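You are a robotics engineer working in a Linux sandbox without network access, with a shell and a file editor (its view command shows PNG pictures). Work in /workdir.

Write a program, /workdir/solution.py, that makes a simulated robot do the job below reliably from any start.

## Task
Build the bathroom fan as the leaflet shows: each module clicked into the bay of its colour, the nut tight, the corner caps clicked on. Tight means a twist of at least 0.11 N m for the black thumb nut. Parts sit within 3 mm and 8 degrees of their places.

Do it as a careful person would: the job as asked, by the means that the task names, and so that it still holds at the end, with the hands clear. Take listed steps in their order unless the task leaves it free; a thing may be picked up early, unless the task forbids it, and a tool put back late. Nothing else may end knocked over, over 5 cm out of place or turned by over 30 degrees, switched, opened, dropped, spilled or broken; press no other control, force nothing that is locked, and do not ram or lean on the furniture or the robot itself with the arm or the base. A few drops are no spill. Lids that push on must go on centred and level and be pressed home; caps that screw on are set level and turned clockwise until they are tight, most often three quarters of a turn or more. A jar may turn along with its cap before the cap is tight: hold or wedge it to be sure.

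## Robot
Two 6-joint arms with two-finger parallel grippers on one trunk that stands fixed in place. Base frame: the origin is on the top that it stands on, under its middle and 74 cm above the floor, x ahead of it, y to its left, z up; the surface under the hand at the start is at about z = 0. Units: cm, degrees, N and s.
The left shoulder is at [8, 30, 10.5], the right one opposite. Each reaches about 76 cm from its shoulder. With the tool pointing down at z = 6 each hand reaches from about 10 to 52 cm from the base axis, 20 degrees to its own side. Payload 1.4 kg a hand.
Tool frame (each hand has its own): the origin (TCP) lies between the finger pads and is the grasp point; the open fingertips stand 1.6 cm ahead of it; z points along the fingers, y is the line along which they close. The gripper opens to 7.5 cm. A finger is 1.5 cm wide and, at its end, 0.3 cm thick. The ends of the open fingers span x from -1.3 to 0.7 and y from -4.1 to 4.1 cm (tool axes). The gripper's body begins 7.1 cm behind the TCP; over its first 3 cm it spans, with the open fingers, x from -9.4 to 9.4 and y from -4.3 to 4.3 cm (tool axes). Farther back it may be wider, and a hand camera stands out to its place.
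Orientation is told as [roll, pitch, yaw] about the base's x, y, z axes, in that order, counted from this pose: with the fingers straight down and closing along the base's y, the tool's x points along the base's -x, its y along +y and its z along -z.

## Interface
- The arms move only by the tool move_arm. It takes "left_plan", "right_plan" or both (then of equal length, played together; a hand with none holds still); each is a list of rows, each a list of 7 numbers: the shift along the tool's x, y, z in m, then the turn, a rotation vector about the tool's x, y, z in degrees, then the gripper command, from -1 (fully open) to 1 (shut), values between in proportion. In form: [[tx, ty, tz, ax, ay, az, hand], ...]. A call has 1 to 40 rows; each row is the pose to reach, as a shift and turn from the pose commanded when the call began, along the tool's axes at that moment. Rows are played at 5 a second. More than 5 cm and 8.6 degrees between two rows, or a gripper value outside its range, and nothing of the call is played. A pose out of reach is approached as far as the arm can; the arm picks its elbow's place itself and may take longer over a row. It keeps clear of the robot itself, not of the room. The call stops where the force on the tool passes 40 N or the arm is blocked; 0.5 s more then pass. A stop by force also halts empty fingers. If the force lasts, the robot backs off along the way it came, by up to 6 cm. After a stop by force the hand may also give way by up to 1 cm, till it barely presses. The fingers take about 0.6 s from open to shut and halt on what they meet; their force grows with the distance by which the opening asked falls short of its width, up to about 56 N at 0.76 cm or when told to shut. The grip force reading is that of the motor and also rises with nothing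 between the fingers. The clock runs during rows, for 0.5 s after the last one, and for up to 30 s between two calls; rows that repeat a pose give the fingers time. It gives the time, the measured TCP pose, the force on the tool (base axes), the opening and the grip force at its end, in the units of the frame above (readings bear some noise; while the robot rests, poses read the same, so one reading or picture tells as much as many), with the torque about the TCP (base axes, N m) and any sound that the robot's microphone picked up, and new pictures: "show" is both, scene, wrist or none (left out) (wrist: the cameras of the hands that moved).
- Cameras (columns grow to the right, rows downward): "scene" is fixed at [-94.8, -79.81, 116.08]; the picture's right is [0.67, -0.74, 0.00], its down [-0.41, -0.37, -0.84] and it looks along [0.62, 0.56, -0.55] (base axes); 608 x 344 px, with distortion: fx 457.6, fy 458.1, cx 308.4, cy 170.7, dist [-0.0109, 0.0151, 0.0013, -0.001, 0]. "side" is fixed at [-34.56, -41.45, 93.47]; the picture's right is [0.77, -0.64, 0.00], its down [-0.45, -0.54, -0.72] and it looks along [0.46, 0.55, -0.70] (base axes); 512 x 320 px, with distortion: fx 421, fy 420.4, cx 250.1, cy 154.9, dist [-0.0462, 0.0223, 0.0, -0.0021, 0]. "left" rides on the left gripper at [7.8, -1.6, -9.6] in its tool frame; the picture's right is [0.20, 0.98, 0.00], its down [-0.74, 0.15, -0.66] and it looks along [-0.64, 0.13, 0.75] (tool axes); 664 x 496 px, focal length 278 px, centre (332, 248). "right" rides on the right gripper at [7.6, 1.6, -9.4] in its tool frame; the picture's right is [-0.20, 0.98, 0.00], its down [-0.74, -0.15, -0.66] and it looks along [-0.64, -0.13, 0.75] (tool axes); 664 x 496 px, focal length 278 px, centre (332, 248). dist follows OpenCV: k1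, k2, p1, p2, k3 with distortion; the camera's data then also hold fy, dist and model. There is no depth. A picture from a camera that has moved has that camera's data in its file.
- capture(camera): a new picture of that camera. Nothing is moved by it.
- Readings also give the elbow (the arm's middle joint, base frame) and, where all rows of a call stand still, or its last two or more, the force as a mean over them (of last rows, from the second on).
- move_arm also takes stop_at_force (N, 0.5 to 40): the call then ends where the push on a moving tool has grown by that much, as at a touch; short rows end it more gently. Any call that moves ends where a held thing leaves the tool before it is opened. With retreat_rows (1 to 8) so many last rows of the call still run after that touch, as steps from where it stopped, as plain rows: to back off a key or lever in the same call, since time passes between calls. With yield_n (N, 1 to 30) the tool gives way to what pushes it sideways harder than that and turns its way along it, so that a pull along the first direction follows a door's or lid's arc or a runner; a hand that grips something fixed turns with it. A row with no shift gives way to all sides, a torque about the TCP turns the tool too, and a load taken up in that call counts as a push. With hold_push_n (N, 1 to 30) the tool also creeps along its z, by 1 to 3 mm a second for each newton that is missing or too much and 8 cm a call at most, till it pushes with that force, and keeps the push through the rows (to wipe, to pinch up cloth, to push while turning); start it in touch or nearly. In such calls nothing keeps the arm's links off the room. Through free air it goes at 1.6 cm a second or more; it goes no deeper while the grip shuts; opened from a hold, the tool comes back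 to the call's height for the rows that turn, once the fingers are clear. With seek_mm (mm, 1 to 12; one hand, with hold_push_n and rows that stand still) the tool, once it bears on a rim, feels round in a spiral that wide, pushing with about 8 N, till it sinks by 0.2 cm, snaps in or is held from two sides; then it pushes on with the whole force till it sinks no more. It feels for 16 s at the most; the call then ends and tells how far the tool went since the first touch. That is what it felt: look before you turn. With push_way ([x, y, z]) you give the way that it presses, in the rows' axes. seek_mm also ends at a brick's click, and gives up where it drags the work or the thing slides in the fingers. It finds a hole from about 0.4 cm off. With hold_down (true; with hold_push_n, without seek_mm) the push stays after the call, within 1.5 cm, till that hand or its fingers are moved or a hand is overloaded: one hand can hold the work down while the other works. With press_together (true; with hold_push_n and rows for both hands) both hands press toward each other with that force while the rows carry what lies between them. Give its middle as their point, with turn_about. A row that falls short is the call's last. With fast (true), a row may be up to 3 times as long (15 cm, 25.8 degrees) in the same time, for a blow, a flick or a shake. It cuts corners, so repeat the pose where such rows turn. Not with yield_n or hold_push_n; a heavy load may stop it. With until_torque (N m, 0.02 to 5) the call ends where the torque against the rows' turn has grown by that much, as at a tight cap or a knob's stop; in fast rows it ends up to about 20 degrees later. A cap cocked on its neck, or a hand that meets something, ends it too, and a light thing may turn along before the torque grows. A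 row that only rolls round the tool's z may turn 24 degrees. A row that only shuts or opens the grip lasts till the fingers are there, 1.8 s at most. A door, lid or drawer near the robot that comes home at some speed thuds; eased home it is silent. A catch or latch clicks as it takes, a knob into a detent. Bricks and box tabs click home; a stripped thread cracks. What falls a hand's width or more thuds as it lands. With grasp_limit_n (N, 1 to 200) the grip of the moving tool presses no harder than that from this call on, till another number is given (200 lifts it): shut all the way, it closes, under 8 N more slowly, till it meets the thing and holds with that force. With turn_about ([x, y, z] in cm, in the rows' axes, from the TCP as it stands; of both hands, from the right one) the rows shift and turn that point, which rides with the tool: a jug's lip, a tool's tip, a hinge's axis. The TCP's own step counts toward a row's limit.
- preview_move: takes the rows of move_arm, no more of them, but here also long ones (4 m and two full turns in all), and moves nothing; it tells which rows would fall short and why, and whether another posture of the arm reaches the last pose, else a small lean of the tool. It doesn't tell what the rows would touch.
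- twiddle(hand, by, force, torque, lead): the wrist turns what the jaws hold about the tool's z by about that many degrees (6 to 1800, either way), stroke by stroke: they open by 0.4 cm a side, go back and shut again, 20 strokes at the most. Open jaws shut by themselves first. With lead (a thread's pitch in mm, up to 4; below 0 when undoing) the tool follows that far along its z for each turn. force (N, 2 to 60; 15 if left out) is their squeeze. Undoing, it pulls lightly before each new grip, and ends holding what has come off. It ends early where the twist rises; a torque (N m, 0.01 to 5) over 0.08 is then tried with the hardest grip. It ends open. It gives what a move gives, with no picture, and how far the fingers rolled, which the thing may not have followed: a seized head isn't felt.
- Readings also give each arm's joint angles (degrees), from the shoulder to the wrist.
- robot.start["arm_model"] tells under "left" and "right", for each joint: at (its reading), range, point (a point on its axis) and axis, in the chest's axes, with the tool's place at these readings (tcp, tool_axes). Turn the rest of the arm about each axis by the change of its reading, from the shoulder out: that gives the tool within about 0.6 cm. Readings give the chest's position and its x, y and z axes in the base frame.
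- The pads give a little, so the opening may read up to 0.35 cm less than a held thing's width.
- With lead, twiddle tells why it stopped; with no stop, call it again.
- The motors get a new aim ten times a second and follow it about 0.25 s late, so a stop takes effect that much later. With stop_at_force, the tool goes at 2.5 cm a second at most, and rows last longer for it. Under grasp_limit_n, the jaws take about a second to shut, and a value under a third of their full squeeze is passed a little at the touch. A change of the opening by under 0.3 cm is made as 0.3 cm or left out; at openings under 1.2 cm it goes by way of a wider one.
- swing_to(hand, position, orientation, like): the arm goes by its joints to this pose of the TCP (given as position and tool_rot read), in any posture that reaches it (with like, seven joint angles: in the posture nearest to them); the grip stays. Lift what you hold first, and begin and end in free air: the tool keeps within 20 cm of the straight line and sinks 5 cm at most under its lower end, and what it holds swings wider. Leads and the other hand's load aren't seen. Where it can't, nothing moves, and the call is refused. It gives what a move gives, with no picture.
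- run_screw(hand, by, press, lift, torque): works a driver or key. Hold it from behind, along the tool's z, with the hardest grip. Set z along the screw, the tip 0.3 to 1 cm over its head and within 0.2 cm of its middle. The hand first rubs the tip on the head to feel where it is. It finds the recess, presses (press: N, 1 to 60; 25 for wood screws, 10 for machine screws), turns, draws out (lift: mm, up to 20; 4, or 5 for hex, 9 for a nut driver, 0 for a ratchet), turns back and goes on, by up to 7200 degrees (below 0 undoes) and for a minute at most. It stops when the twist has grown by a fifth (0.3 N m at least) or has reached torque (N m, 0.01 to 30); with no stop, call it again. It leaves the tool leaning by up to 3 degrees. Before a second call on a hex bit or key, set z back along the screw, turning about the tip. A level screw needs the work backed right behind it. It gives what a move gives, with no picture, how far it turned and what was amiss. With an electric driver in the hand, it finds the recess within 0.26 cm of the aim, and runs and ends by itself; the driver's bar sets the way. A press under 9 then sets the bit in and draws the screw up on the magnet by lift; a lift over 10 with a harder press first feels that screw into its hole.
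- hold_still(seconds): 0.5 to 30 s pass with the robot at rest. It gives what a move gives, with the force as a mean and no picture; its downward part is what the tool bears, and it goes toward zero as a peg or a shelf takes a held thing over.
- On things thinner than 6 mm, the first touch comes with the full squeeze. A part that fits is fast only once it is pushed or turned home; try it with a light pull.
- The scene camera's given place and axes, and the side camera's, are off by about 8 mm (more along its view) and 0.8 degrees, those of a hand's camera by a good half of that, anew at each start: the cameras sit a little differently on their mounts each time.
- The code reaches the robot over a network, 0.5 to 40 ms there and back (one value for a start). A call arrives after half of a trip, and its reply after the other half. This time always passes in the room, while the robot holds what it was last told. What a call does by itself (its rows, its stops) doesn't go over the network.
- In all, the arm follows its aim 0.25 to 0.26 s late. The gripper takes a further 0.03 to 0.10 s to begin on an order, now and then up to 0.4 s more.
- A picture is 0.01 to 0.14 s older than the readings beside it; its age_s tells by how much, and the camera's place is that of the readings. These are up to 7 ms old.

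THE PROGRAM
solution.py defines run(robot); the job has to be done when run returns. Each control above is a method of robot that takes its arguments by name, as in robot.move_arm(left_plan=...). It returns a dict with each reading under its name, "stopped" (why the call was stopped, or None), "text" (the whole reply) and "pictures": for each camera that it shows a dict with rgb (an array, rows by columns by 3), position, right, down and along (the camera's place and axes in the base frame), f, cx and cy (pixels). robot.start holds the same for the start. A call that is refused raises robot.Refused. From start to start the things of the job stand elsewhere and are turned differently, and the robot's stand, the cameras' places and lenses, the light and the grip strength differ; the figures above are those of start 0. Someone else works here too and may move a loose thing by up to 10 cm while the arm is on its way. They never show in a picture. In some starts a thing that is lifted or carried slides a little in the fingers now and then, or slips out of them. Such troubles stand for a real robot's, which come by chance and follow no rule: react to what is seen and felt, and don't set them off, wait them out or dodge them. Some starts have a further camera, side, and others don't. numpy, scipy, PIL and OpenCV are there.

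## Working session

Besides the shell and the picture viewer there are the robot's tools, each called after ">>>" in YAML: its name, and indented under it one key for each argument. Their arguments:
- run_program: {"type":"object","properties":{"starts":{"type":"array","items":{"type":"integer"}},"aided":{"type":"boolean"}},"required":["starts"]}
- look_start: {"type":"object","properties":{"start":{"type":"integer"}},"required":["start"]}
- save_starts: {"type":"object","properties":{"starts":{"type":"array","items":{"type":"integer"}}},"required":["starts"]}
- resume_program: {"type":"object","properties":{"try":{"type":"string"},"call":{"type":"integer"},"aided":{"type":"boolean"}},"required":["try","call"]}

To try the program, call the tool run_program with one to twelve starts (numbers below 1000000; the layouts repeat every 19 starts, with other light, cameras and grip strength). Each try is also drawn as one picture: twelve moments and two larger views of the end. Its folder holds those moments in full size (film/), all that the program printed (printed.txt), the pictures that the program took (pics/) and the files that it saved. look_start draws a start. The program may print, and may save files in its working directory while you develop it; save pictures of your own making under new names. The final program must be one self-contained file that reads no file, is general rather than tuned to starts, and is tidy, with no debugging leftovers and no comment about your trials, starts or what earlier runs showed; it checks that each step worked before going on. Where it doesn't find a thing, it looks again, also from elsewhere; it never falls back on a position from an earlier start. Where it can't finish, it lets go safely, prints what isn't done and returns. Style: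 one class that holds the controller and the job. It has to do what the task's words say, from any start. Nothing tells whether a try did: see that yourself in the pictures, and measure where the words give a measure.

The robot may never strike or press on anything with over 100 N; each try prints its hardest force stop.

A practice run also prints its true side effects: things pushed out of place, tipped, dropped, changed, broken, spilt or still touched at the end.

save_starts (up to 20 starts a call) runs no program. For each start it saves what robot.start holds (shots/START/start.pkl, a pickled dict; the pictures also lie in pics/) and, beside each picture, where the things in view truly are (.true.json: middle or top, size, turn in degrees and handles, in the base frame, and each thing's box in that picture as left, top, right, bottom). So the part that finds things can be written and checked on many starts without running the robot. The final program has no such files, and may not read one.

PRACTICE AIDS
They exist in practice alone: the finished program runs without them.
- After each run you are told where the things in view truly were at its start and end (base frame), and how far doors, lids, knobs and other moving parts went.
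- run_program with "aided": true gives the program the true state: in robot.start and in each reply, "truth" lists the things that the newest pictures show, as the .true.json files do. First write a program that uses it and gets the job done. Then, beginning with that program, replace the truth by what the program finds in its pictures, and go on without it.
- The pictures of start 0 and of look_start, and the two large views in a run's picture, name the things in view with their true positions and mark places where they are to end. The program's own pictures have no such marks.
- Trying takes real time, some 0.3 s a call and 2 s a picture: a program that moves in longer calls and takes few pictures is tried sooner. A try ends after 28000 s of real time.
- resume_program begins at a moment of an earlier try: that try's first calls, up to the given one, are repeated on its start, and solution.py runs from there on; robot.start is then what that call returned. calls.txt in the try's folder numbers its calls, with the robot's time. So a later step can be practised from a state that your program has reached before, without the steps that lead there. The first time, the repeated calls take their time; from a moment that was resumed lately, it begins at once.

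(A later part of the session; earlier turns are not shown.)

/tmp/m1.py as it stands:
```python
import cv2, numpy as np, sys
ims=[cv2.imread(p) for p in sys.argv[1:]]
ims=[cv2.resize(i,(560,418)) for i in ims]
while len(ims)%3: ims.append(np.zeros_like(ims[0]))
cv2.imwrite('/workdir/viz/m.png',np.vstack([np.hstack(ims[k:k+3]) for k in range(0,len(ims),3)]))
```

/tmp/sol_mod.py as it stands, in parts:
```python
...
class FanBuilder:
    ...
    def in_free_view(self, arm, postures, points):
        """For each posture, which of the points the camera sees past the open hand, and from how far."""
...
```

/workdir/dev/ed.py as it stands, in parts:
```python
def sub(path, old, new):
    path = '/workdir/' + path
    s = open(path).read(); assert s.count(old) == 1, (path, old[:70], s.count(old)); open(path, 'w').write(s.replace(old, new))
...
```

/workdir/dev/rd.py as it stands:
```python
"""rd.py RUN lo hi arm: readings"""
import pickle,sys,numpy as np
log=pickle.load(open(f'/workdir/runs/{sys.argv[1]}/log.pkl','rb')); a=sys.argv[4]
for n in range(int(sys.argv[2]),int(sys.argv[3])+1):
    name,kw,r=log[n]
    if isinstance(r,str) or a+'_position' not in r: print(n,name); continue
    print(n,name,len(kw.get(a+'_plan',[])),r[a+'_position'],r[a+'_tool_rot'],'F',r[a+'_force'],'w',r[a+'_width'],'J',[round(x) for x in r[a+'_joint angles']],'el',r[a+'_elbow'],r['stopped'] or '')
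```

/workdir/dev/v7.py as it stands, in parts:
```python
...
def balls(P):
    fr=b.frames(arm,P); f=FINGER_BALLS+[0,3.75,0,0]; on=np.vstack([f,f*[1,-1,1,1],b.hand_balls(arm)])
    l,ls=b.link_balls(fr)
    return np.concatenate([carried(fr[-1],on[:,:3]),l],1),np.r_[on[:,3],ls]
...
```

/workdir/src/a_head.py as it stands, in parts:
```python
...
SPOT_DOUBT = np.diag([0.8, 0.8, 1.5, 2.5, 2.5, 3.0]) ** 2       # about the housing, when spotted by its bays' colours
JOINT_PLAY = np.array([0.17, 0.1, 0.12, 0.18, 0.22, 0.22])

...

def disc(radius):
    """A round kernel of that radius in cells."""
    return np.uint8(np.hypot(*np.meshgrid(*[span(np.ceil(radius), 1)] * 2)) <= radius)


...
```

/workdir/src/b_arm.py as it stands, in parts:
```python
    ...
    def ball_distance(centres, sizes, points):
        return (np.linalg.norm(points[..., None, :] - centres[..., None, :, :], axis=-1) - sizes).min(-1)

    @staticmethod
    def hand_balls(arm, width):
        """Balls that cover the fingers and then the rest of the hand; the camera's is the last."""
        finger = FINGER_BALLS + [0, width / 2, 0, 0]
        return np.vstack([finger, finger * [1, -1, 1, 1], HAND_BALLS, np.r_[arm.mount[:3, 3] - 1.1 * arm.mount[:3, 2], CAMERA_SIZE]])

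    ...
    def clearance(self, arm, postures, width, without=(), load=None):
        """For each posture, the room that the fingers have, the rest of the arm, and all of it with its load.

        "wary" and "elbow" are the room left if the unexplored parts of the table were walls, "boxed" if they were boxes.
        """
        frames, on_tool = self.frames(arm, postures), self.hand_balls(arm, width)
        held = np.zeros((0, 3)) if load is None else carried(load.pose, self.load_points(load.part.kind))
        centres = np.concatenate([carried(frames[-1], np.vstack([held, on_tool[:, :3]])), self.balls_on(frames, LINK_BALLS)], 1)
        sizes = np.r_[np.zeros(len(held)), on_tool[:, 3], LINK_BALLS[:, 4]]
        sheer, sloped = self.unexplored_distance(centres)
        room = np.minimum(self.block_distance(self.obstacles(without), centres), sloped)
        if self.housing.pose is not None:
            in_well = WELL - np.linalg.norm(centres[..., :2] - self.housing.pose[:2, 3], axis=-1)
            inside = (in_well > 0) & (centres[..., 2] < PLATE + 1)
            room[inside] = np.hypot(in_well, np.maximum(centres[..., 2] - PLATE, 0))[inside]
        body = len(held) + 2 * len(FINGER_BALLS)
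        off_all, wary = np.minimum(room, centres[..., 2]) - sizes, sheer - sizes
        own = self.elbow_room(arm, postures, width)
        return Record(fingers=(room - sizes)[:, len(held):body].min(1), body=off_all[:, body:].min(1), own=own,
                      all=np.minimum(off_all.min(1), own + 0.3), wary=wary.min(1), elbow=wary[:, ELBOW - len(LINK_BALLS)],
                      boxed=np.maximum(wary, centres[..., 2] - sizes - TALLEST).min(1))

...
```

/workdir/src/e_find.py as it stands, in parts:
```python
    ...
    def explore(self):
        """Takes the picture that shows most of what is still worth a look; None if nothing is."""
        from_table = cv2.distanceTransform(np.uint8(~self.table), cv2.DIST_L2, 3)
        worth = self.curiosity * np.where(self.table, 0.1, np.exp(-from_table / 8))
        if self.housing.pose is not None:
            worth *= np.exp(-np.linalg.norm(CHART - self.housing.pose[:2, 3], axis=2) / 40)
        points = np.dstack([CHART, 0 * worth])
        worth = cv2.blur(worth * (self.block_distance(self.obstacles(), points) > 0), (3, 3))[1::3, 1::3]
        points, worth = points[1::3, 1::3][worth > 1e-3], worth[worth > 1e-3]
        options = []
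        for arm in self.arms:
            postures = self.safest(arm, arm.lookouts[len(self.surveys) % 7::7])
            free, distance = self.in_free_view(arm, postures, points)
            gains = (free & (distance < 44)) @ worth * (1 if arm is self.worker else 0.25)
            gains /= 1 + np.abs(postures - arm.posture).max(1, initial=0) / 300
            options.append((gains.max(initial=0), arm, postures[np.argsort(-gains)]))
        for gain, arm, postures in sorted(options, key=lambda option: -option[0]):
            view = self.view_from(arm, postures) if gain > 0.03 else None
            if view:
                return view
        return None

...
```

```bash
cd /workdir; sed -n '54,168p;224,288p;469,542p' src/f_job.py; grep -n "def posture_for" -A22 src/b_arm.py; grep -n "def leeway" -A8 src/b_arm.py
```

```text
    @staticmethod
    def on_tip(poses):
        """The tool turned as in these poses, with the lowest corner of the shut fingers at the origin."""
        turned = shift(*np.moveaxis(-poses[..., :3, 3], -1, 0)) @ poses
        return turned @ shift(np.clip(8 * poses[..., 2, 0], -0.5, 0.5), 0, -1.55)

    def way_out(self, part):
        """The shift along the table that takes a cramped part to where it is gripped best; None if there is none."""
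        steps = arc([0, 0, 0], 1.0, 24)[:, None, :3] * np.arange(0, 10.1, 0.5)[:, None]
        outline = carried(part.pose, block_corners(BLOCKS[part.kind][0]))[::2] + [0, 0, 0.1]
        room = self.block_distance(self.obstacles([part]), steps[..., None, :] + outline).min(2)
        free = np.cumprod((room > min(0.8, room[0, 0] - 0.1)) & (self.on_chart(self.margins[0], steps + part.pose[:3, 3]) > -3), 1) > 0
        best, place = Record(cost=np.inf, step=None), part.pose
        for step in steps[:, 8::4][free[:, 8::4]]:
            part.pose = shift(*step) @ place
            cost = min((way.cost for way in self.holds(self.fitters(part)[0], part)), default=np.inf) + np.linalg.norm(step) / 4
            best = min(best, Record(cost=cost, step=step), key=lambda option: option.cost)
        part.pose = place
        return best.step

    def drags(self, part):
        """The ways in which the shut fingers, pressed on a low part's top, can draw it out of a cramped place."""
        step, ways = self.way_out(part) if KINDS[part.kind].top < 3 else None, []
        if step is None:
            return ways
        yaw, tilt, lean = grid(np.arange(0, 360, 10), np.arange(-40, 51, 5), span(30, 5))
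        poses = (shift(*part.pose[:3, 3] - 0.3 * step / np.linalg.norm(step) + [0, 0, KINDS[part.kind].top])
                 @ self.on_tip(turn("z", yaw) @ turn("x", lean) @ turn("y", -tilt) @ FINGERS_DOWN))
        for arm in self.arms:
            costs = np.hypot(tilt, lean) / 12
            for share in (0, 0.25, 0.5, 1):
                ok = np.isfinite(costs)
                costs[ok] += self.awkwardness(arm, shift(*share * step) @ poses[ok], np.zeros(ok.sum()), 1.5, part) / (1 + 3 * share)
            ways += [Record(arm=arm, grasp=np.linalg.solve(part.pose, poses[k]), opening=0, step=step, cost=costs[k])
                     for k in np.argsort(costs)[:20] if np.isfinite(costs[k])]
        return ways

    def fitters(self, part):
        """The arms that reach a part's seat, the handier one first."""
        seat = (self.housing.pose @ part.seat)[:3, 3]
        return [arm for k, arm in enumerate(self.arms_near(seat)) if k == 0 or np.linalg.norm(seat[:2] - arm.base[:2, 3]) < 54]

    def ways(self, part):
        """The ways to put a part in, to put it aside to a better place or to drag it there, the best first."""
        def in_order(ways):
            return sorted(ways, key=lambda way: way.cost + 3 * (way.arm is not self.worker))

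        ways = []
        for arm in self.arms:
            holds = self.holds(arm, part)
            if any(arm is fitter for fitter in self.fitters(part)):
                ways += self.carries(holds, part)[:8]
            ways += [Record(**dict(vars(hold), cost=hold.cost + 10 + 10 * part.moves)) for hold in holds[:5]]
        yield from in_order(way for way in ways if way.cost < 22)
        yield from in_order(self.drags(part))
        yield from in_order(way for way in ways if way.cost >= 22)

    def above(self, arm, pose, height):
        """The pose raised by so much, and tilted forward if the arm can't get there otherwise."""
        sideways = turn("z", self.bearing(arm, (pose @ shift(*np.negative(TOOL)))[:3, 3]))[:3, 1]
        tilts = np.arange(0, 60, 2)
        options = np.array([twisted(shift(z=height) @ pose, np.r_[0, 0, 0, -tilt * sideways]) for tilt in tilts])
        postures = self.posture_for(arm, options)
        if self.leeway(arm, postures).max() < -3:
            raise self.Setback("a pose is out of reach")
        return options[np.argmax(np.minimum(self.ease(arm, postures), 2.5) - 0.3 * tilts)]

    # ------------------------------------------------------------------ picking up

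    def sight_load(self, view, doubt):
        """Fits the held part's shape; "doubt" tells along and about the tool's axes how far it may have moved."""
        axes = np.kron(np.eye(2), view.tool[:3, :3]) * doubt
        return self.match(view, view.load.part, view.tool @ view.load.pose, axes @ axes.T) or Record(quality=0, count=0)

    def read_lettering(self, view):
        """Edge samples on the held part's lettering, which tell it from any background."""
        shape, pose = KINDS[view.load.part.kind], view.tool @ view.load.pose
        points = np.stack(grid(*[span(max(half - 0.2, 0), 0.06) for half in shape.half], [shape.top]), 1)
        points = points[self.unhidden(view.camera[:3, 3], carried(pose, points), self.screens(view, view.load.part), 0.2)]
        if len(points) < 2:
            return view.load.lettering
        shade = self.sample(view.image, self.pixels(view, carried(pose, points + 0.04 * np.r_[np.eye(2, 3), -np.eye(2, 3)][:, None]))).sum(2)
        angle = np.arctan2(shade[0] - shade[2], shade[3] - shade[1])
        edges = np.c_[points, np.cos(angle), np.sin(angle), 0 * angle, 1 + 0 * angle]
        offsets, contrast = self.edge_offsets(view, *self.projected(view, edges, pose), edges[:, 6], 1.5)
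        edges = edges[(np.abs(offsets) < 0.3) & (contrast > max(0.5 * contrast.max(), 25))]
        return edges[::1 + len(edges) // 50]

    def follow_part(self, arm, reply, part, slack):
        """Measures the part anew in a reply's picture, and tells whether it is seen there."""
        fit = self.sight_part(self.view_of(arm, reply), part, slack)
        if fit:
            self.place_part(part, fit)
        return fit is not None

    def approach(self, part, way):
        """Brings the hand over a part and measures the part from there; gives False if the arm can't get there."""
        arm, place, pose = way.arm, part.pose, part.pose @ way.grasp
        self.engage(arm)
        self.reset_opening(arm, way.opening)
        hover = self.above(arm, pose, self.headroom(part))
        reply = self.travel(arm, self.posture_for(arm, hover), then=[self.posture_for(arm, pose)], look=True)
        if reply is None:
            return False
        if not any(self.follow_part(arm, reply, part, slack + self.vagueness(arm)) for slack in (0.4, 1.2)):
            self.lose(part, part.pose)
            part.tried.append(pose)
            raise self.Setback(f"the {part.kind} part isn't where it was")
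        part.looks += 1
        if np.any(np.abs(twist_between(place, part.pose)) > [1.3, 1.3, 9, 9, 9, 20 * part.looks]):
            raise self.Setback(f"the {part.kind} part has moved")
        part.tried.append(pose)
        self.glide(arm, self.above(arm, part.pose @ way.grasp, 2.5))
        return True
    def release(self, arm):
        """Opens the fingers while they still bear lightly on the held part, and lifts the hand off it."""
        load, part = arm.load, arm.load.part
        self.push(arm, self.tool(arm), 2, rocks=0)
        part.pose, arm.load = self.housing.pose @ part.seat if part.fitted else self.tool(arm) @ load.pose, None
        self.set_opening(arm, max(arm.width, load.width) + 1.0)
        self.glide(arm, self.above(arm, self.tool(arm), self.headroom(part)))

    def free_spots(self, part, arms):
        """Places on the table with room for a part, those that these arms reach best first."""
        points = np.dstack([CHART, 0 * self.table])[::3, ::3].reshape(-1, 3)
        size = np.hypot(*np.vstack([block_corners(block) for block in BLOCKS[part.kind]])[:, :2].T).max()
        room = np.minimum(self.on_chart(self.margins[0], points), self.block_distance(self.obstacles([part]), points)) - size
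        cost = np.maximum(6 - room, 0) * 2 + sum((np.linalg.norm(points - arm.base[:3, 3], axis=1) - 29) ** 2 / 20 for arm in arms)
        return [shift(*points[k]) for k in np.argsort(cost) if room[k] > 1.5]

    def put_aside(self, arm):
        """Sets the held part down on a free spot; the toppled motor, if need be, only steep enough to right itself, or flat."""
        load, slants, stances = arm.load, np.zeros(1), np.eye(4)
        if load.part.kind == "toppled motor":
            slants = np.array([0, 12, 24, 34, 90])
            stances = shift(z=2.06 * np.sin(np.radians(slants))) @ turn("y", slants) @ np.linalg.inv(ON_ITS_SIDE)
        spots = self.free_spots(load.part, [arm, self.fitters(load.part)[0]])[:80:2 * len(slants)]
        poses = (np.reshape(spots, (-1, 1, 1, 4, 4)) @ turn("z", np.arange(0, 360, 20)[:, None]) @ stances).reshape(-1, 4, 4)
        costs = self.awkwardness(arm, poses @ np.linalg.inv(load.pose), np.full(len(poses), load.width + 1), 2.5, load.part)
        costs += np.resize(slants, len(costs)) / 3
        for k in np.argsort(costs + np.arange(len(poses)) / 100)[:30:3]:
            if np.isfinite(costs[k]) and self.carry(arm, poses[k], 2.5):
                self.glide(arm, shift(z=0.4) @ poses[k] @ np.linalg.inv(load.pose))
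                self.bear(arm, poses[k], -0.1, 4)
                self.release(arm)
                break
        else:
            self.set_down(arm)
        load.part.moves += 1

    def drag(self, part, way):
        """Draws the part that the hand hovers over along the table."""
        arm = way.arm
        self.follow_part(arm, self.glide(arm, shift(z=1.2) @ part.pose @ way.grasp, rocks=8, look=True), part, 0.3)
        touch = part.pose @ way.grasp
        self.glide(arm, shift(z=0.4) @ touch, rocks=6)
        self.push(arm, touch, 4)
        touch[2, 3] = self.tool(arm)[2, 3]
        for share in np.linspace(0, 1, 7)[1:]:
            self.push(arm, shift(*share * way.step) @ touch, 4, rocks=0)
        self.glide(arm, self.above(arm, self.tool(arm), 4.0))
        self.lose(part, shift(*way.step) @ part.pose)

    def fetch(self, part):
        """Picks a part up so that it can be put in, and gives the way; None if something else had to be done first."""
        for way in self.ways(part):
            if not way.arm.known:
                return self.learn_arm(way.arm)
            if self.approach(part, way):
                if way.step is not None:
                    return self.drag(part, way)
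                self.pick(part, way)
                if way.goal is not None:
                    return way
                self.put_aside(way.arm)
                return self.lose(part, part.pose) if part.kind == "toppled motor" else None
        self.lose(part, part.pose)
        raise self.Setback(f"no arm can get the {part.kind} part to its place")

    def recover(self, arm):
        """Brings a hand up into free air, and puts aside what it still holds."""
        load = arm.load
        if load and (self.clicked or load.part.fitted):
            load.part.fitted = True
            self.release(arm)
        elif load and arm.width < load.width - 0.6:
            self.lose(load.part, self.tool(arm))
            arm.load = None
        elif not load and arm.grip == 1 and arm.width > 0.5:
            self.set_opening(arm, arm.width + 1.0)
        self.make_room(arm, [arm.width])
        if arm.load:
            load.width = arm.width
            self.put_aside(arm)
            self.lose(load.part, load.part.pose)

    def persist(self, step, *arguments):
        """Repeats a step till it tells that it has worked, and recovers from each setback on the way."""
        for attempt in range(16):
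            try:
                if attempt:
                    self.recover(self.worker)
                if step(*arguments):
                    return
            except (self.Setback, self.robot.Refused) as setback:
                print("Setback:", setback)
        raise self.Stuck("there were too many setbacks")

    def get_bearings(self):
        """Charts the table, finds the housing and the parts, and learns the errors of the arm at work."""
        pictures, views = self.robot.start["pictures"], []
        fixed = [name for name in ("scene", "side") if name in pictures]
        if not self.surveys:
            views = [self.fixed_view(pictures[name]) for name in fixed]
            for view in views + [self.view_of(arm, self.robot.start) for arm in self.arms]:
                self.chart(view)
        for arm in self.arms:
            self.tuck(arm)
        for name in fixed:
            views.append(self.fixed_view(self.robot.capture(camera=name)["pictures"][name]))
            self.chart(views[-1])
        self.find_housing(views)
        self.learn_arm(self.worker)
        self.locate(self.parts, 40)
        return True

    def fit(self, part):
        """Finds a part, fetches it and makes it fast; gives False if something else had to be done first."""
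        if not part.fitted:
            self.clicked = False
            self.insist_on(part)
            way = self.fetch(part)
            if way is None:
                return False
            part.seat = upright(np.linalg.solve(self.housing.pose, way.goal))
            self.put_in(way.arm, part)
        if part.kind == "nut":
            self.tighten(self.worker, part)
        if KINDS[part.kind].clicks and not self.clicked:
            self.press_top(self.worker, part)
            if not self.clicked:
                self.take_back(self.worker, part)
                raise self.Setback(f"the {part.kind} part doesn't click")
        return True

    def set_down(self, arm):
        """Lowers what a hand holds on whatever lies under it, and lets go of it."""
        for _ in range(40 if arm.load else 0):
            height = self.tool(arm)[2, 3]
            self.push(arm, shift(z=-0.8) @ self.tool(arm), 0, rocks=0)
            if self.tool(arm)[2, 3] > height - 0.3:
                return self.release(arm)

96:    def posture_for(self, arm, pose):
97-        angles = self.joints_for(np.linalg.inv(self.true_base(arm)) @ pose)
98-        return angles - self.joint_errors(arm, angles - self.joint_errors(arm, angles))
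99-
100-    @staticmethod
101-    def leeway(arm, posture):
102-        """The least angle by which a joint stays off its end."""
103-        spare = np.minimum(posture - arm.limits[:, 0], arm.limits[:, 1] - posture).min(-1)
104-        return np.nan_to_num(spare, nan=-90.0)
105-
106-    def ease(self, arm, posture):
107-        """The leeway, with an elbow that is too straight counted as at its end."""
108-        return np.fmin(self.leeway(arm, posture), posture[..., 2] - LEAST_BEND)
109-
110-    def jacobian(self, arm, posture, point):
111-        frames = self.frames(arm, posture)[:6]
112-        axes = [frame[:3, k] for frame, k in zip(frames, (2, 1, 1, 1, 0, 2))]
113-        return hinge_twists(axes, np.array([frame[:3, 3] for frame in frames]), point)
114-
115-    def bearing(self, arm, point):
116-        return np.degrees(np.arctan2(point[1] - arm.base[1, 3], point[0] - arm.base[0, 3]))
117-
118-    def other(self, arm):
101:    def leeway(arm, posture):
102-        """The least angle by which a joint stays off its end."""
103-        spare = np.minimum(posture - arm.limits[:, 0], arm.limits[:, 1] - posture).min(-1)
104-        return np.nan_to_num(spare, nan=-90.0)
105-
106-    def ease(self, arm, posture):
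107-        """The leeway, with an elbow that is too straight counted as at its end."""
108-        return np.fmin(self.leeway(arm, posture), posture[..., 2] - LEAST_BEND)
109-
```

```bash
cd /workdir; python3 dev/rd.py 057_start306 588 598 left | cut -c1-200; grep -n "^#59[0-9]\|Setback" runs/057_start306/dev.txt | cut -c1-150 | head -20; cd runs/057_start306/pics; ls | tail -8
```

```text
588 move_arm 2 [38.25, 11.45, 6.46] [-0.8, -4.4, -106.1] F [1.5, -0.6, 1.6] w 7.5 J [34, 25, 0, 87, 67, 86, -72] el [16.9, 22.49, 34.41] 
589 preview_move
590 move_arm 12 [19.27, 15.81, 11.91] [9.0, 20.5, -113.5] F [0.8, 0.4, 0.7] w 7.5 J [73, -5, 0, 118, 77, 110, -41] el [5.9, 30.42, 36.81] 
591 move_arm 4 [19.34, 15.94, 15.52] [10.0, 19.2, -113.2] F [0.7, 0.4, -1.9] w 7.5 J [72, -7, 0, 111, 85, 110, -41] el [5.59, 31.3, 36.7] 
592 move_arm 2 [19.35, 15.91, 15.54] [10.1, 19.2, -113.2] F [0.3, 0.0, -1.2] w 0.0 J [72, -7, 0, 111, 85, 110, -41] el [5.59, 31.3, 36.7] 
593 preview_move
594 move_arm 18 [13.22, 26.54, 7.44] [-12.5, 25.1, -107.7] F [-0.5, -1.1, 1.5] w 0.0 J [64, -12, 0, 138, 81, 98, -39] el [4.5, 33.09, 36.31] 
595 preview_move
596 move_arm 27 [23.77, 34.3, 21.2] [12.0, -18.0, -18.8] F [1.1, 0.9, 0.9] w 0.0 J [-5, -26, 0, 105, 80, 94, -22] el [-3.61, 29.2, 34.18] 
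597 move_arm 14 [9.78, 50.45, 40.76] [6.3, -59.5, 71.5] F [-0.8, -1.1, -1.2] w 0.0 J [-79, -26, 0, 67, 79, 90, -4] el [4.2, 20.8, 34.3] 
598 move_arm 3 [6.18, 50.29, 44.23] [1.5, -65.9, 87.9] F [-0.6, -0.1, -1.9] w 0.0 J [-89, -25, 0, 60, 79, 91, 0] el [5.8, 21.0, 34.51] 
538:Setback: the blue part has moved
731:Setback: the cap part isn't where it was
732:#590 survey left [-73.  -5. 118.  77.  20. -41.] cam [17. 21. 22.] miss ['cap']
733:#590 cap q0.76 n44 off 0.15 -0.13 0.01 -0.0 0.0 -0.0
734:#594 cap q0.00 not in view
735:#594 cap q0.00 not in view
736:#590 ===== pick cap left cost 21.5 tilt 27 w 0.0 t=1140 [12.4  26.12] -> DRAG [ 1.04 -7.93  0.  ]
737:Setback: the cap part isn't where it was
738:Setback: a pose is out of reach
739:Setback: a pose is out of reach
740:Setback: a pose is out of reach
741:Setback: a pose is out of reach
742:Setback: a pose is out of reach
743:Setback: a pose is out of reach
744:Setback: a pose is out of reach
745:Setback: a pose is out of reach
746:Setback: a pose is out of reach
747:Setback: a pose is out of reach
748:Setback: a pose is out of reach
749:Setback: a pose is out of reach
634_left.json
634_left.png
643_left.json
643_left.png
646_left.json
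646_left.png
651_left.json
651_left.png
```

```bash
cd /workdir; ls runs/057_start306/pics | tail -12 | tr '\n' ' '; cd runs/057_start306/pics; python3 /tmp/m1.py 646_left.png 651_left.png; cd /workdir; for r in runs/05[2-6]_start*; do n=${r##*start}; if [ $((n % 19)) = 2 ] && [ -f $r/dev.txt ]; then echo $r; grep "===== pick cap" $r/dev.txt | grep "\[1[12]\.[0-9]* *2[56]" | cut -c1-130; fi; done; sed -n '/def headroom/,/^$/p' src/f_job.py; sed -n '/    def match/,/^$/p' src/c_see.py; grep -n "not in view" -B8 dev/aid.py | head -30
```

```text
632_left.json 632_left.png 633_left.json 633_left.png 634_left.json 634_left.png 643_left.json 643_left.png 646_left.json 646_left.png 651_left.json 651_left.png runs/052_start211
#613 ===== pick cap left cost 15.1 tilt 27 w 0.0 t=1152 [12.4  26.01] -> DRAG [-1.31 -9.91  0.  ]
    def headroom(part):
        """How far the fingers have to rise from a part to be clear of it."""
        return max(4.0, max(block[-1] for block in BLOCKS[part.kind.split()[-1]]) - KINDS[part.kind].nip + 0.6)

    def match(self, view, thing, expected, doubt):
        """The best fit of a thing's shape near its expected pose; None if too little of it is in view."""
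        screens, pose = self.screens(view, thing), expected
        for reaches in (None, (3, 2), (1.5, 1.5)):
            edges, share = self.visible_edges(view, thing, pose, screens)
            if len(edges) < 14:
                return None
            if reaches is None:
                pose = self.search(view, edges, pose, doubt)
            else:
                fit = self.refine(view, edges, pose, expected, doubt, reaches)
                pose, fit.share, fit.kind = fit.pose, share, thing.kind
        return fit

42-        super().take_in(view)
43-
44-    def match(self, view, thing, expected, doubt):
45-        fit = super().match(view, thing, expected, doubt)
46-        if fit:
47-            tw = twist_between(expected, fit.pose)
48-            print('#%d %s q%.2f n%d off %s %s' % (view.n, thing.kind, fit.quality, fit.count, ' '.join('%.2f' % x for x in tw[:3]), ' '.join('%.1f' % x for x in tw[3:])))
49-        else:
50:            print('#%d %s q0.00 not in view' % (view.n, thing.kind))
```

View /workdir/viz/m.png

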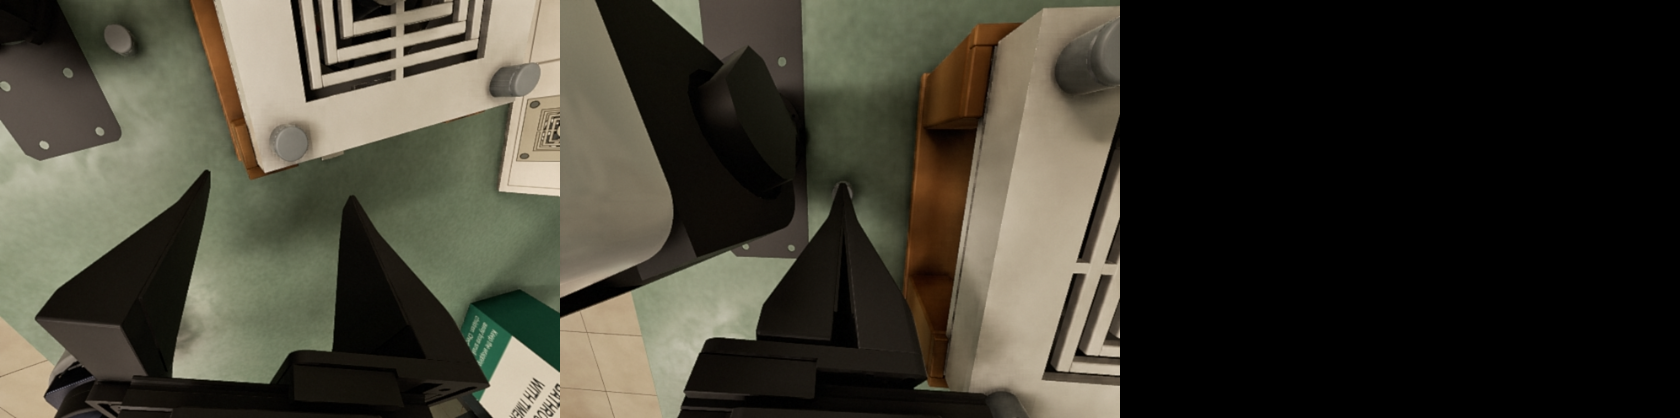

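```bash
cd /workdir/dev; python3 - <<'EOF'
from ed import *
sub(B,'''        return (np.linalg.norm(points[..., None, :] - centres[..., None, :, :], axis=-1) - sizes).min(-1)
''','''        """How far each point is from the nearest of the balls."""
        points, centres = np.float32(points), np.swapaxes(np.float32(centres), -1, -2)
        squares = (points ** 2).sum(-1, keepdims=True) + (centres ** 2).sum(-2, keepdims=True) - 2 * points @ centres
        return (np.sqrt(np.abs(squares)) - np.float32(sizes)).min(-1)
''')
sub(B,'''        frames, on_tool = self.frames(arm, postures), self.hand_balls(arm, width)
''','''        if len(postures) > BATCH:
            rooms = [vars(self.clearance(arm, some, width, without, load)) for some in in_batches(postures)]
            return Record(**{name: np.concatenate([room[name] for room in rooms]) for name in rooms[0]})
        frames, on_tool = self.frames(arm, postures), self.hand_balls(arm, width)
''')
sub(H,'''def disc(radius):
''','''def in_batches(rows):
    return np.array_split(rows, 1 + len(rows) // BATCH)


def disc(radius):
''')
sub(H,'''JOINT_PLAY = ''','''BATCH = 250                                                     # postures weighed at a time, to spare memory
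JOINT_PLAY = ''')
sub(E,'''            free, distance = self.in_free_view(arm, postures, points)
            gains = (free & (distance < 44)) @ worth * (1 if arm is self.worker else 0.25)
            gains /= 1 + np.abs(postures - arm.posture).max(1, initial=0) / 300
''','''            sights = (self.in_free_view(arm, some, points) for some in in_batches(postures))
            gains = np.concatenate([(free & (distance < 44)) @ worth for free, distance in sights])
            gains *= (1 if arm is self.worker else 0.25) / (1 + np.abs(postures - arm.posture).max(1, initial=0) / 300)
''')
EOF
cat >> /tmp/t7.py <<'EOF'
print(b.in_free_view(L,np.zeros((0,6)),np.zeros((5,3)))[0].shape, [len(x) for x in in_batches(np.zeros((0,6)))], [len(x) for x in in_batches(np.zeros((500,6)))])
EOF
python3 /tmp/t7.py 2>&1 | grep -v "^#"; sed -n '/^# What is unknown/,/^JOINT_PLAY/p' ../src/a_head.py; cd ..; grep -n "DARE\|stopped\|housing q\|=====\|Setback" runs/057_start334/dev.txt | cut -c1-150 | head -50; python3 dev/rd.py 057_start334 44 46 right | cut -c1-150
```

```text
ways 163 MB 5.1s
25.2 [-1.3 -9.9  0. ] [-0.1  0.4 -0.9] 33 0.5689655172413793
26.6 [-1.3 -9.9  0. ] [ 0.   0.5 -0.9] 58 1.0
30.1 [-1.3 -9.9  0. ] [-0.1  0.5 -0.9] 6 0.10344827586206896
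27.4 [-1.3 -9.9  0. ] [-0.   0.7 -0.8] 58 1.0
33.2 [-1.3 -9.9  0. ] [-0.   0.4 -0.9] 30 0.5172413793103449
35.1 [-1.3 -9.9  0. ] [ 0.   0.5 -0.9] 22 0.3793103448275862
explore 30 MB 1.6s
facing 38 MB 0.1s
chart 30 MB 0.1s
lookouts 13 MB 0.0s
table 49 MB 0.1s
spot 61 MB 1.6s
bays 9 MB 0.3s
housing 21 MB 0.1s
0.31362693333333336 MB per survey [('table', dtype('uint8'), (496, 664))]
49 []
(0, 5) [0] [167, 167, 166]
# What is unknown about an arm: base shift and tilt, joint offsets, sag, camera shift and turn.
ARM_DOUBT = np.array([2.0, 2.0, 1.0, 0.4, 0.4] + [1.0, 1.5, 1.5, 3.0, 2.5, 2.0] + [0.5] * 3
                     + [0.35] * 3 + [0.35] * 3)
PRIOR_DOUBT = np.r_[[30.0] * 3, ARM_DOUBT, ARM_DOUBT]           # the housing's place and heading, and both arms
HOME_DOUBT = 0.3                                                # how well the TCP is read at the start
SPOT_DOUBT = np.diag([0.8, 0.8, 1.5, 2.5, 2.5, 3.0]) ** 2       # about the housing, when spotted by its bays' colours
BATCH = 250                                                     # postures weighed at a time, to spare memory
JOINT_PLAY = np.array([0.17, 0.1, 0.12, 0.18, 0.22, 0.22])
1:    DARE left wary -18.5 at [36. 30. 34.] boxed -16.5 end -9.9 elbow -3.1
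3:    DARE right wary -8.7 at [ 40. -30.  34.] boxed -3.1 end -5.9 elbow -3.5
4:    DARE left wary -10.0 at [29. 29. 44.] boxed -0.1 end -5.3 elbow 0.7
5:#10 housing q0.53 n164 off 0.80 -0.59 -0.91 -1.1 -1.6 -5.7
6:#10 housing q0.53 n164 off 0.80 -0.58 -0.90 -1.2 -1.6 0.3
7:#10 housing q0.54 n166 off 1.28 -0.58 -0.89 -1.3 -1.5 6.3
9:#12 housing q0.51 n134 off 1.24 -0.86 -1.19 -1.6 -1.5 -0.6
10:#12 housing q0.50 n132 off 1.71 -0.85 -1.17 -1.6 -1.4 5.3
11:#12 housing q0.50 n132 off 1.24 -0.86 -1.19 -1.5 -1.5 -6.6
13:#14 housing q0.53 n165 off 0.78 -0.90 -1.05 -1.3 -1.1 -0.0
14:#14 housing q0.52 n163 off 1.28 -1.29 -1.42 -1.2 -2.1 -6.0
15:#14 housing q0.53 n165 off 0.77 -0.89 -1.04 -1.4 -1.0 5.9
17:#16 housing q0.62 n164 off 1.67 -0.85 -1.01 -0.3 -2.3 0.2
18:#16 housing q0.63 n165 off 1.67 -0.85 -1.01 -0.2 -2.3 -5.8
19:#16 housing q0.62 n163 off 1.67 -0.85 -1.01 -0.5 -2.3 6.2
21:    DARE left wary -0.8 at [ 9. 11. 27.] boxed 1.1 end 2.9 elbow -0.8
23:    DARE left wary -0.1 at [ 0. 11. 27.] boxed 1.3 end 2.1 elbow -0.1
25:#23 housing q0.16 n29 off 0.75 -2.06 2.40 0.4 2.2 12.7
26:#23 housing q0.16 n46 off 0.41 -1.46 3.43 -7.3 8.1 6.5
27:#23 housing q0.17 n46 off 0.79 0.07 2.78 0.1 2.5 -0.1
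29:    DARE left wary -2.3 at [-5. 19. 21.] boxed -0.2 end 2.3 elbow -2.3
30:#27 housing q0.20 n50 off -0.38 -2.27 3.48 -5.7 -0.3 4.1
31:#27 housing q0.18 n17 off 0.99 -0.13 2.10 -1.6 -2.0 -5.4
32:#27 housing q0.18 n18 off 0.79 0.80 2.87 -4.7 -0.8 -11.5
34:#29 housing q0.36 n54 off -0.81 -2.53 4.45 2.9 3.1 -2.4
35:#29 housing q0.30 n49 off 1.81 1.70 2.90 8.6 2.8 3.8
36:#29 housing q0.25 n53 off 0.14 -0.16 -2.00 -6.7 -7.6 10.8
38:    DARE left wary -2.1 at [27. 29. 24.] boxed -1.4 end 1.7 elbow 2.0
39:#31 housing q0.15 n28 off -2.88 -1.66 -0.86 -14.0 9.3 -4.0
40:#31 housing q0.22 n49 off -0.97 0.84 5.92 7.4 -5.0 10.3
41:#31 housing q0.17 n43 off 0.35 0.70 5.64 -7.8 -0.3 5.8
43:#33 housing q0.21 n42 off -0.23 -0.27 -3.43 -0.3 13.7 3.9
44:#33 housing q0.25 n45 off 0.15 0.87 -5.48 2.3 9.9 6.1
45:#33 housing q0.18 n32 off -0.01 0.63 -5.47 1.5 10.6 1.5
47:#35 housing q0.00 not in view
48:#35 housing q0.00 not in view
49:#35 housing q0.00 not in view
51:    DARE left wary -1.0 at [33. 21. 22.] boxed 0.2 end 2.7 elbow 3.1
53:    DARE left wary -1.0 at [36. 21. 29.] boxed 1.1 end 4.7 elbow -0.6
55:    DARE left wary -0.2 at [-4. 13. 31.] boxed 1.3 end 0.3 elbow -0.2
56:  #45 move_arm: stopped in row 15 (right hand): the force on the tool passed its limit at 40 N (the readings are from after the stop); the commande
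57:Setback: the arm was stopped on its way
58:#52 housing q0.81 n254 off -0.28 -0.91 0.25 0.6 -0.5 0.2
98:#55 housing q0.96 n226 off 0.06 0.53 0.60 1.2 -0.6 -0.5
129:#57 housing q0.90 n320 off 0.32 -0.13 0.19 0.4 0.0 -0.5
140:#59 housing q0.84 n282 off 0.16 -0.16 0.06 -0.0 0.1 -0.3
152:#61 housing q0.86 n75 off 0.19 -0.04 0.00 0.0 -0.1 -0.1
174:#63 housing q0.82 n281 off -0.24 0.07 -0.07 0.2 0.1 0.3
186:#66 housing q0.79 n114 off -0.03 -0.02 -0.02 0.0 0.2 -0.2
233:#82 housing q0.61 n171 off 0.41 -0.53 0.92 -0.2 -1.5 -0.6
44 preview_move
45 move_arm 16 [35.65, -37.13, 22.45] [3.2, -26.4, -68.6] F [0.2, 0.3, 0.5] w 7.5 J [-9, 1, 0, 81, 81, 111, 56] el [8.29, -30.41, 36.91] stopped in ro
46 swing_to 0 [35.65, -37.09, 22.45] [3.3, -26.4, -68.6] F [-0.4, 0.3, 0.3] w 7.5 J [-9, 1, 0, 81, 81, 111, 56] el [8.3, -30.3, 36.91] 
```

```bash
cd /workdir; sed -n '/    def calibrate/,$p' src/c_see.py; grep -n "housing q\|=====\|Setback\|motor q" runs/057_start334/dev.txt | cut -c1-110 | sed -n 38,110p | awk 'NR<45 || NR%3==0'; cd runs/057_start334/pics; ls | grep "png" | sed -n 7,12p | xargs python3 /tmp/m1.py
```

```text
    def calibrate(self, fit=None, thing=None):
        """Adds a sighting, fits the housing's place and the arms' errors to all sightings, and places the parts anew."""
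        if fit is not None:
            noise = np.linalg.inv(fit.information + np.diag([1e-2] * 3 + [1e-3] * 3))
            thing.sighting = Record(view=Record(arm=fit.view.arm, posture=fit.view.posture), kind=thing.kind,
                                    seat=thing.seat if thing is self.mark() else None,
                                    relative=np.linalg.solve(fit.view.camera, fit.pose), noise=noise)
            self.sightings.append(thing.sighting)
        prior = np.diag(PRIOR_DOUBT ** -2)
        for _ in range(3 if len(self.sightings) < 8 else 1):
            information, pull = prior.copy(), -prior @ np.r_[0, 0, 0, self.estimate[3:]]
            for arm in self.arms:
                mount = slice(arm.unknowns.stop - 6, arm.unknowns.stop)
                for found, weight in arm.fingers:
                    information[mount, mount] += weight / len(arm.fingers) ** 0.5
                    pull[mount] += weight @ (found - self.estimate[mount]) / len(arm.fingers) ** 0.5
                at_home = self.placed(Record(arm=arm, posture=arm.home))
                slope = self.sensitivity(at_home, at_home.tool[:3, 3])[0][:3]
                slope[:, mount] = 0
                information += slope.T @ slope / HOME_DOUBT ** 2
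                pull += slope.T @ (self.chain(arm.base, arm.home)[-1] - at_home.tool)[:3, 3] / HOME_DOUBT ** 2
            for sighting in self.sightings:
                pose = self.placed(sighting.view).camera @ sighting.relative
                slope, play = self.sensitivity(sighting.view, pose[:3, 3])
                if sighting.seat is not None:
                    slope[[0, 1, 5], [0, 1, 2]] = -1
                    error, rows = twist_between(pose, self.housing.pose @ sighting.seat), list(range(6))
                else:
                    error = twist_between(pose, shift(z=-pose[2, 3]) @ upright(pose))
                    rows = [2, 3, 4] if sighting.kind == "grille" else [2]
                weight = np.linalg.inv((sighting.noise + play)[np.ix_(rows, rows)])
                if sighting is not self.sightings[-1]:
                    weight /= 1 + error[rows] @ weight @ error[rows] / (4 * len(rows))
                information += slope[rows].T @ weight @ slope[rows]
                pull += slope[rows].T @ weight @ error[rows]
            self.covariance = np.linalg.inv(information)
            self.estimate = self.estimate + self.covariance @ pull
            if self.housing.pose is not None:
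                self.housing.pose = shift(*self.estimate[:2]) @ turn("z", self.estimate[2])
        for part in self.parts:
            if part.fitted:
                part.pose = self.housing.pose @ part.seat
            elif part.sighting:
                part.pose = upright(self.placed(part.sighting.view).camera @ part.sighting.relative)

    def measure_fingers(self, view):
        """Finds how the camera sits on the hand from the outline of the wide open fingers."""
        if len(view.arm.fingers) > 2:
            return
        edges = []
        for side in (1, -1):
            front, back = ((points + [0, FULL_OPENING / 2, 0]) * [1, side, 1] for points in (FINGER_FRONT, FINGER_BACK))
            edges += [line(front[0], front[1], 14, -side, 0.1), line(front[1], front[2], 14, -side, 0.1),
                      line(back[0], front[0] - [0, 0.25 * side, 0], 4, -side, 0.25), line(back[1], back[0], 8, -side)]
        edges = np.vstack(edges)
        arm = view.arm
        in_tool = Record(**{**vars(view), "camera": arm.mount})
        at_camera, doubt = shift(*arm.mount[:3, 3]), np.diag(ARM_DOUBT[14:] ** 2)
        edges[:, :3] -= arm.mount[:3, 3]
        fit = self.refine(in_tool, edges, self.search(in_tool, edges, at_camera, 2 * doubt), at_camera, doubt, (3, 2, 1.5), 0)
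        if fit.quality > 0.6:
            weight = np.linalg.inv(np.linalg.inv(fit.information + 1e-3 * np.eye(6)) + np.diag([.03] * 3 + [.3] * 3) ** 2)
            arm.fingers.append((-twist_between(at_camera, fit.pose), weight))
            self.calibrate()
            self.placed(view)

    def begin_anew(self, pose):
        """Takes the housing to be at that pose, and forgets all that was learned while it was believed elsewhere."""
        self.housing.pose = shift(*pose[:2, 3]) @ turn("z", heading(pose))
        self.estimate[:3] = *pose[:2, 3], heading(pose)
        if self.sightings:
            self.sightings, self.leads = [], []
            self.surveys = [survey for survey in self.surveys if survey.arm is None or survey.posture is survey.arm.home]
            for arm in self.arms:
                arm.known, arm.sights = False, 0
            for part in self.parts:
                if part.pose is not None and not part.fitted:
                    self.lose(part, part.pose)

    def sight_housing(self, view):
        """Looks for the housing where it is expected, else all over the view; learns from it and tells whether it is seen."""
        mark, fit, doubt = self.mark(), None, None
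        if self.sightings:
            doubt = self.doubt_about_mark(view)
            fit = self.match(view, mark, mark.pose, 2 * doubt)
        if (fit is None or fit.quality < 0.45) and mark is self.housing:
            fits = (self.match(view, mark, pose, SPOT_DOUBT) for score, pose in self.spot_bays(view) if score > 1.3)
            fit = next((fit for fit in fits if fit and fit.quality > 0.65 and fit.count > 130), None)
            if fit and (doubt is None or np.any(twist_between(mark.pose, fit.pose) ** 2 > 16 * np.diag(doubt) + 1)):
                self.begin_anew(fit.pose)
        if fit is None or fit.quality <= 0.65 or fit.count <= 60:
            return False
        self.calibrate(fit, mark)
        view.arm.sights += 1
        return True
85:#52 motor q0.54 n44 off 0.05 -0.01 -0.01 -0.1 -0.1 4.4
86:#52 motor q0.46 n37 off -2.01 -1.40 -0.41 0.0 -0.0 3.7
87:#52 motor q0.49 n43 off -2.16 -1.60 -0.45 0.0 0.0 -21.1
88:#52 motor q0.58 n37 off -0.18 -0.29 -0.70 0.0 0.0 -0.0
91:#52 motor q0.29 n32 off -2.02 -0.59 -0.35 -0.0 -0.0 23.5
92:#52 motor q0.25 n28 off 1.21 -2.16 0.03 0.0 0.0 -11.9
93:#52 motor q0.43 n47 off -0.26 -0.19 -0.74 -0.0 -0.0 1.1
95:#52 motor q0.27 n13 off 0.48 -1.66 -0.21 -0.0 -0.0 0.0
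96:#52 motor q0.28 n20 off 0.56 1.41 0.24 -0.0 0.0 -32.1
97:#52 motor q0.29 n19 off -0.48 -0.07 -0.00 0.0 -0.1 -0.8
98:#55 housing q0.96 n226 off 0.06 0.53 0.60 1.2 -0.6 -0.5
103:#55 motor q0.71 n78 off -1.23 -1.02 0.06 0.1 0.1 7.0
104:#55 motor q0.88 n97 off -1.23 -1.02 0.06 0.2 0.1 -30.7
105:#55 motor q0.86 n95 off -0.03 -0.02 0.07 0.1 0.1 -0.0
129:#57 housing q0.90 n320 off 0.32 -0.13 0.19 0.4 0.0 -0.5
140:#59 housing q0.84 n282 off 0.16 -0.16 0.06 -0.0 0.1 -0.3
152:#61 housing q0.86 n75 off 0.19 -0.04 0.00 0.0 -0.1 -0.1
174:#63 housing q0.82 n281 off -0.24 0.07 -0.07 0.2 0.1 0.3
186:#66 housing q0.79 n114 off -0.03 -0.02 -0.02 0.0 0.2 -0.2
233:#82 housing q0.61 n171 off 0.41 -0.53 0.92 -0.2 -1.5 -0.6
235:#84 housing q0.63 n175 off 0.56 -0.28 0.85 0.2 -1.8 -0.4
237:#86 housing q0.70 n203 off 0.29 0.01 0.37 0.6 -1.2 -0.3
239:#89 housing q0.65 n198 off -0.06 -0.59 0.47 -1.4 -0.6 -0.4
241:#91 housing q0.78 n124 off -0.07 0.32 -0.13 0.3 0.4 -0.2
243:#94 housing q0.88 n182 off 0.19 0.12 0.10 0.1 -0.1 -0.4
245:#96 housing q0.76 n219 off 0.40 0.23 0.13 0.5 -0.6 0.2
247:#98 housing q0.58 n191 off -0.20 0.08 -0.12 0.3 0.4 0.0
249:#100 housing q0.57 n188 off -0.04 0.13 -0.08 0.3 0.4 0.2
251:#104 motor q0.78 n86 off -0.08 -0.03 -0.05 0.1 -0.0 0.6
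252:#104 motor q0.78 n86 off 0.02 0.02 -0.03 0.0 -0.0 1.9
253:#100 ===== pick motor left cost 2.7 tilt 10 w 5.7 t=274 [44.46 19.46] -> [35.14  3.5   1.8 ]
254:#107 motor q0.72 n79 off -0.08 -0.04 -0.08 0.1 0.3 -0.3
255:#107 motor q0.73 n80 off 0.01 0.01 -0.02 0.0 0.1 1.7
257:#108 motor q0.68 n75 off 0.00 -0.04 -0.06 0.1 0.1 -0.0
258:#108 motor q0.72 n79 off 0.00 0.02 -0.02 0.1 0.1 -1.1
260:#109 motor q0.73 n80 off -0.01 -0.02 -0.05 0.2 0.1 -0.4
261:#109 motor q0.75 n83 off 0.01 0.02 -0.02 0.1 0.1 0.1
263:#110 motor q0.72 n79 off 0.01 0.03 -0.04 0.1 0.1 -0.5
264:#110 motor q0.71 n78 off 0.01 0.01 -0.01 0.1 0.1 0.1
266:#111 motor q0.75 n82 off -0.03 -0.05 -0.04 0.1 0.1 0.2
267:#111 motor q0.75 n83 off 0.00 0.02 -0.01 0.1 0.1 -1.7
269:#112 motor q0.70 n77 off 0.02 -0.02 -0.04 0.0 0.1 -0.4
270:#112 motor q0.71 n78 off 0.01 0.01 -0.01 -0.0 0.0 1.5
272:Setback: the fingers don't get to the motor part
273:#115 motor q0.70 n77 off -0.17 -0.03 -0.01 0.1 -0.1 -1.4
276:#118 motor q0.65 n72 off -0.01 0.07 -0.01 0.0 -0.0 -0.9
280:#119 motor q0.72 n79 off 0.01 0.01 -0.01 0.1 -0.1 0.1
285:#121 motor q0.76 n84 off -0.02 -0.01 -0.02 0.0 -0.0 0.0
289:#122 motor q0.67 n74 off 0.01 -0.02 -0.00 -0.1 -0.0 1.7
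294:Setback: the fingers don't get to the motor part
297:#124 ===== pick motor left cost 3.3 tilt 10 w 5.7 t=326 [44.21 19.49] -> [35.13  3.49  1.8 ]
301:#131 motor q0.74 n81 off 0.04 0.09 -0.03 0.2 0.1 0.4
305:#132 motor q0.72 n79 off -0.00 -0.00 -0.00 0.0 0.0 -0.0
310:#134 motor q0.78 n86 off 0.02 -0.05 0.00 0.1 -0.0 0.6
```

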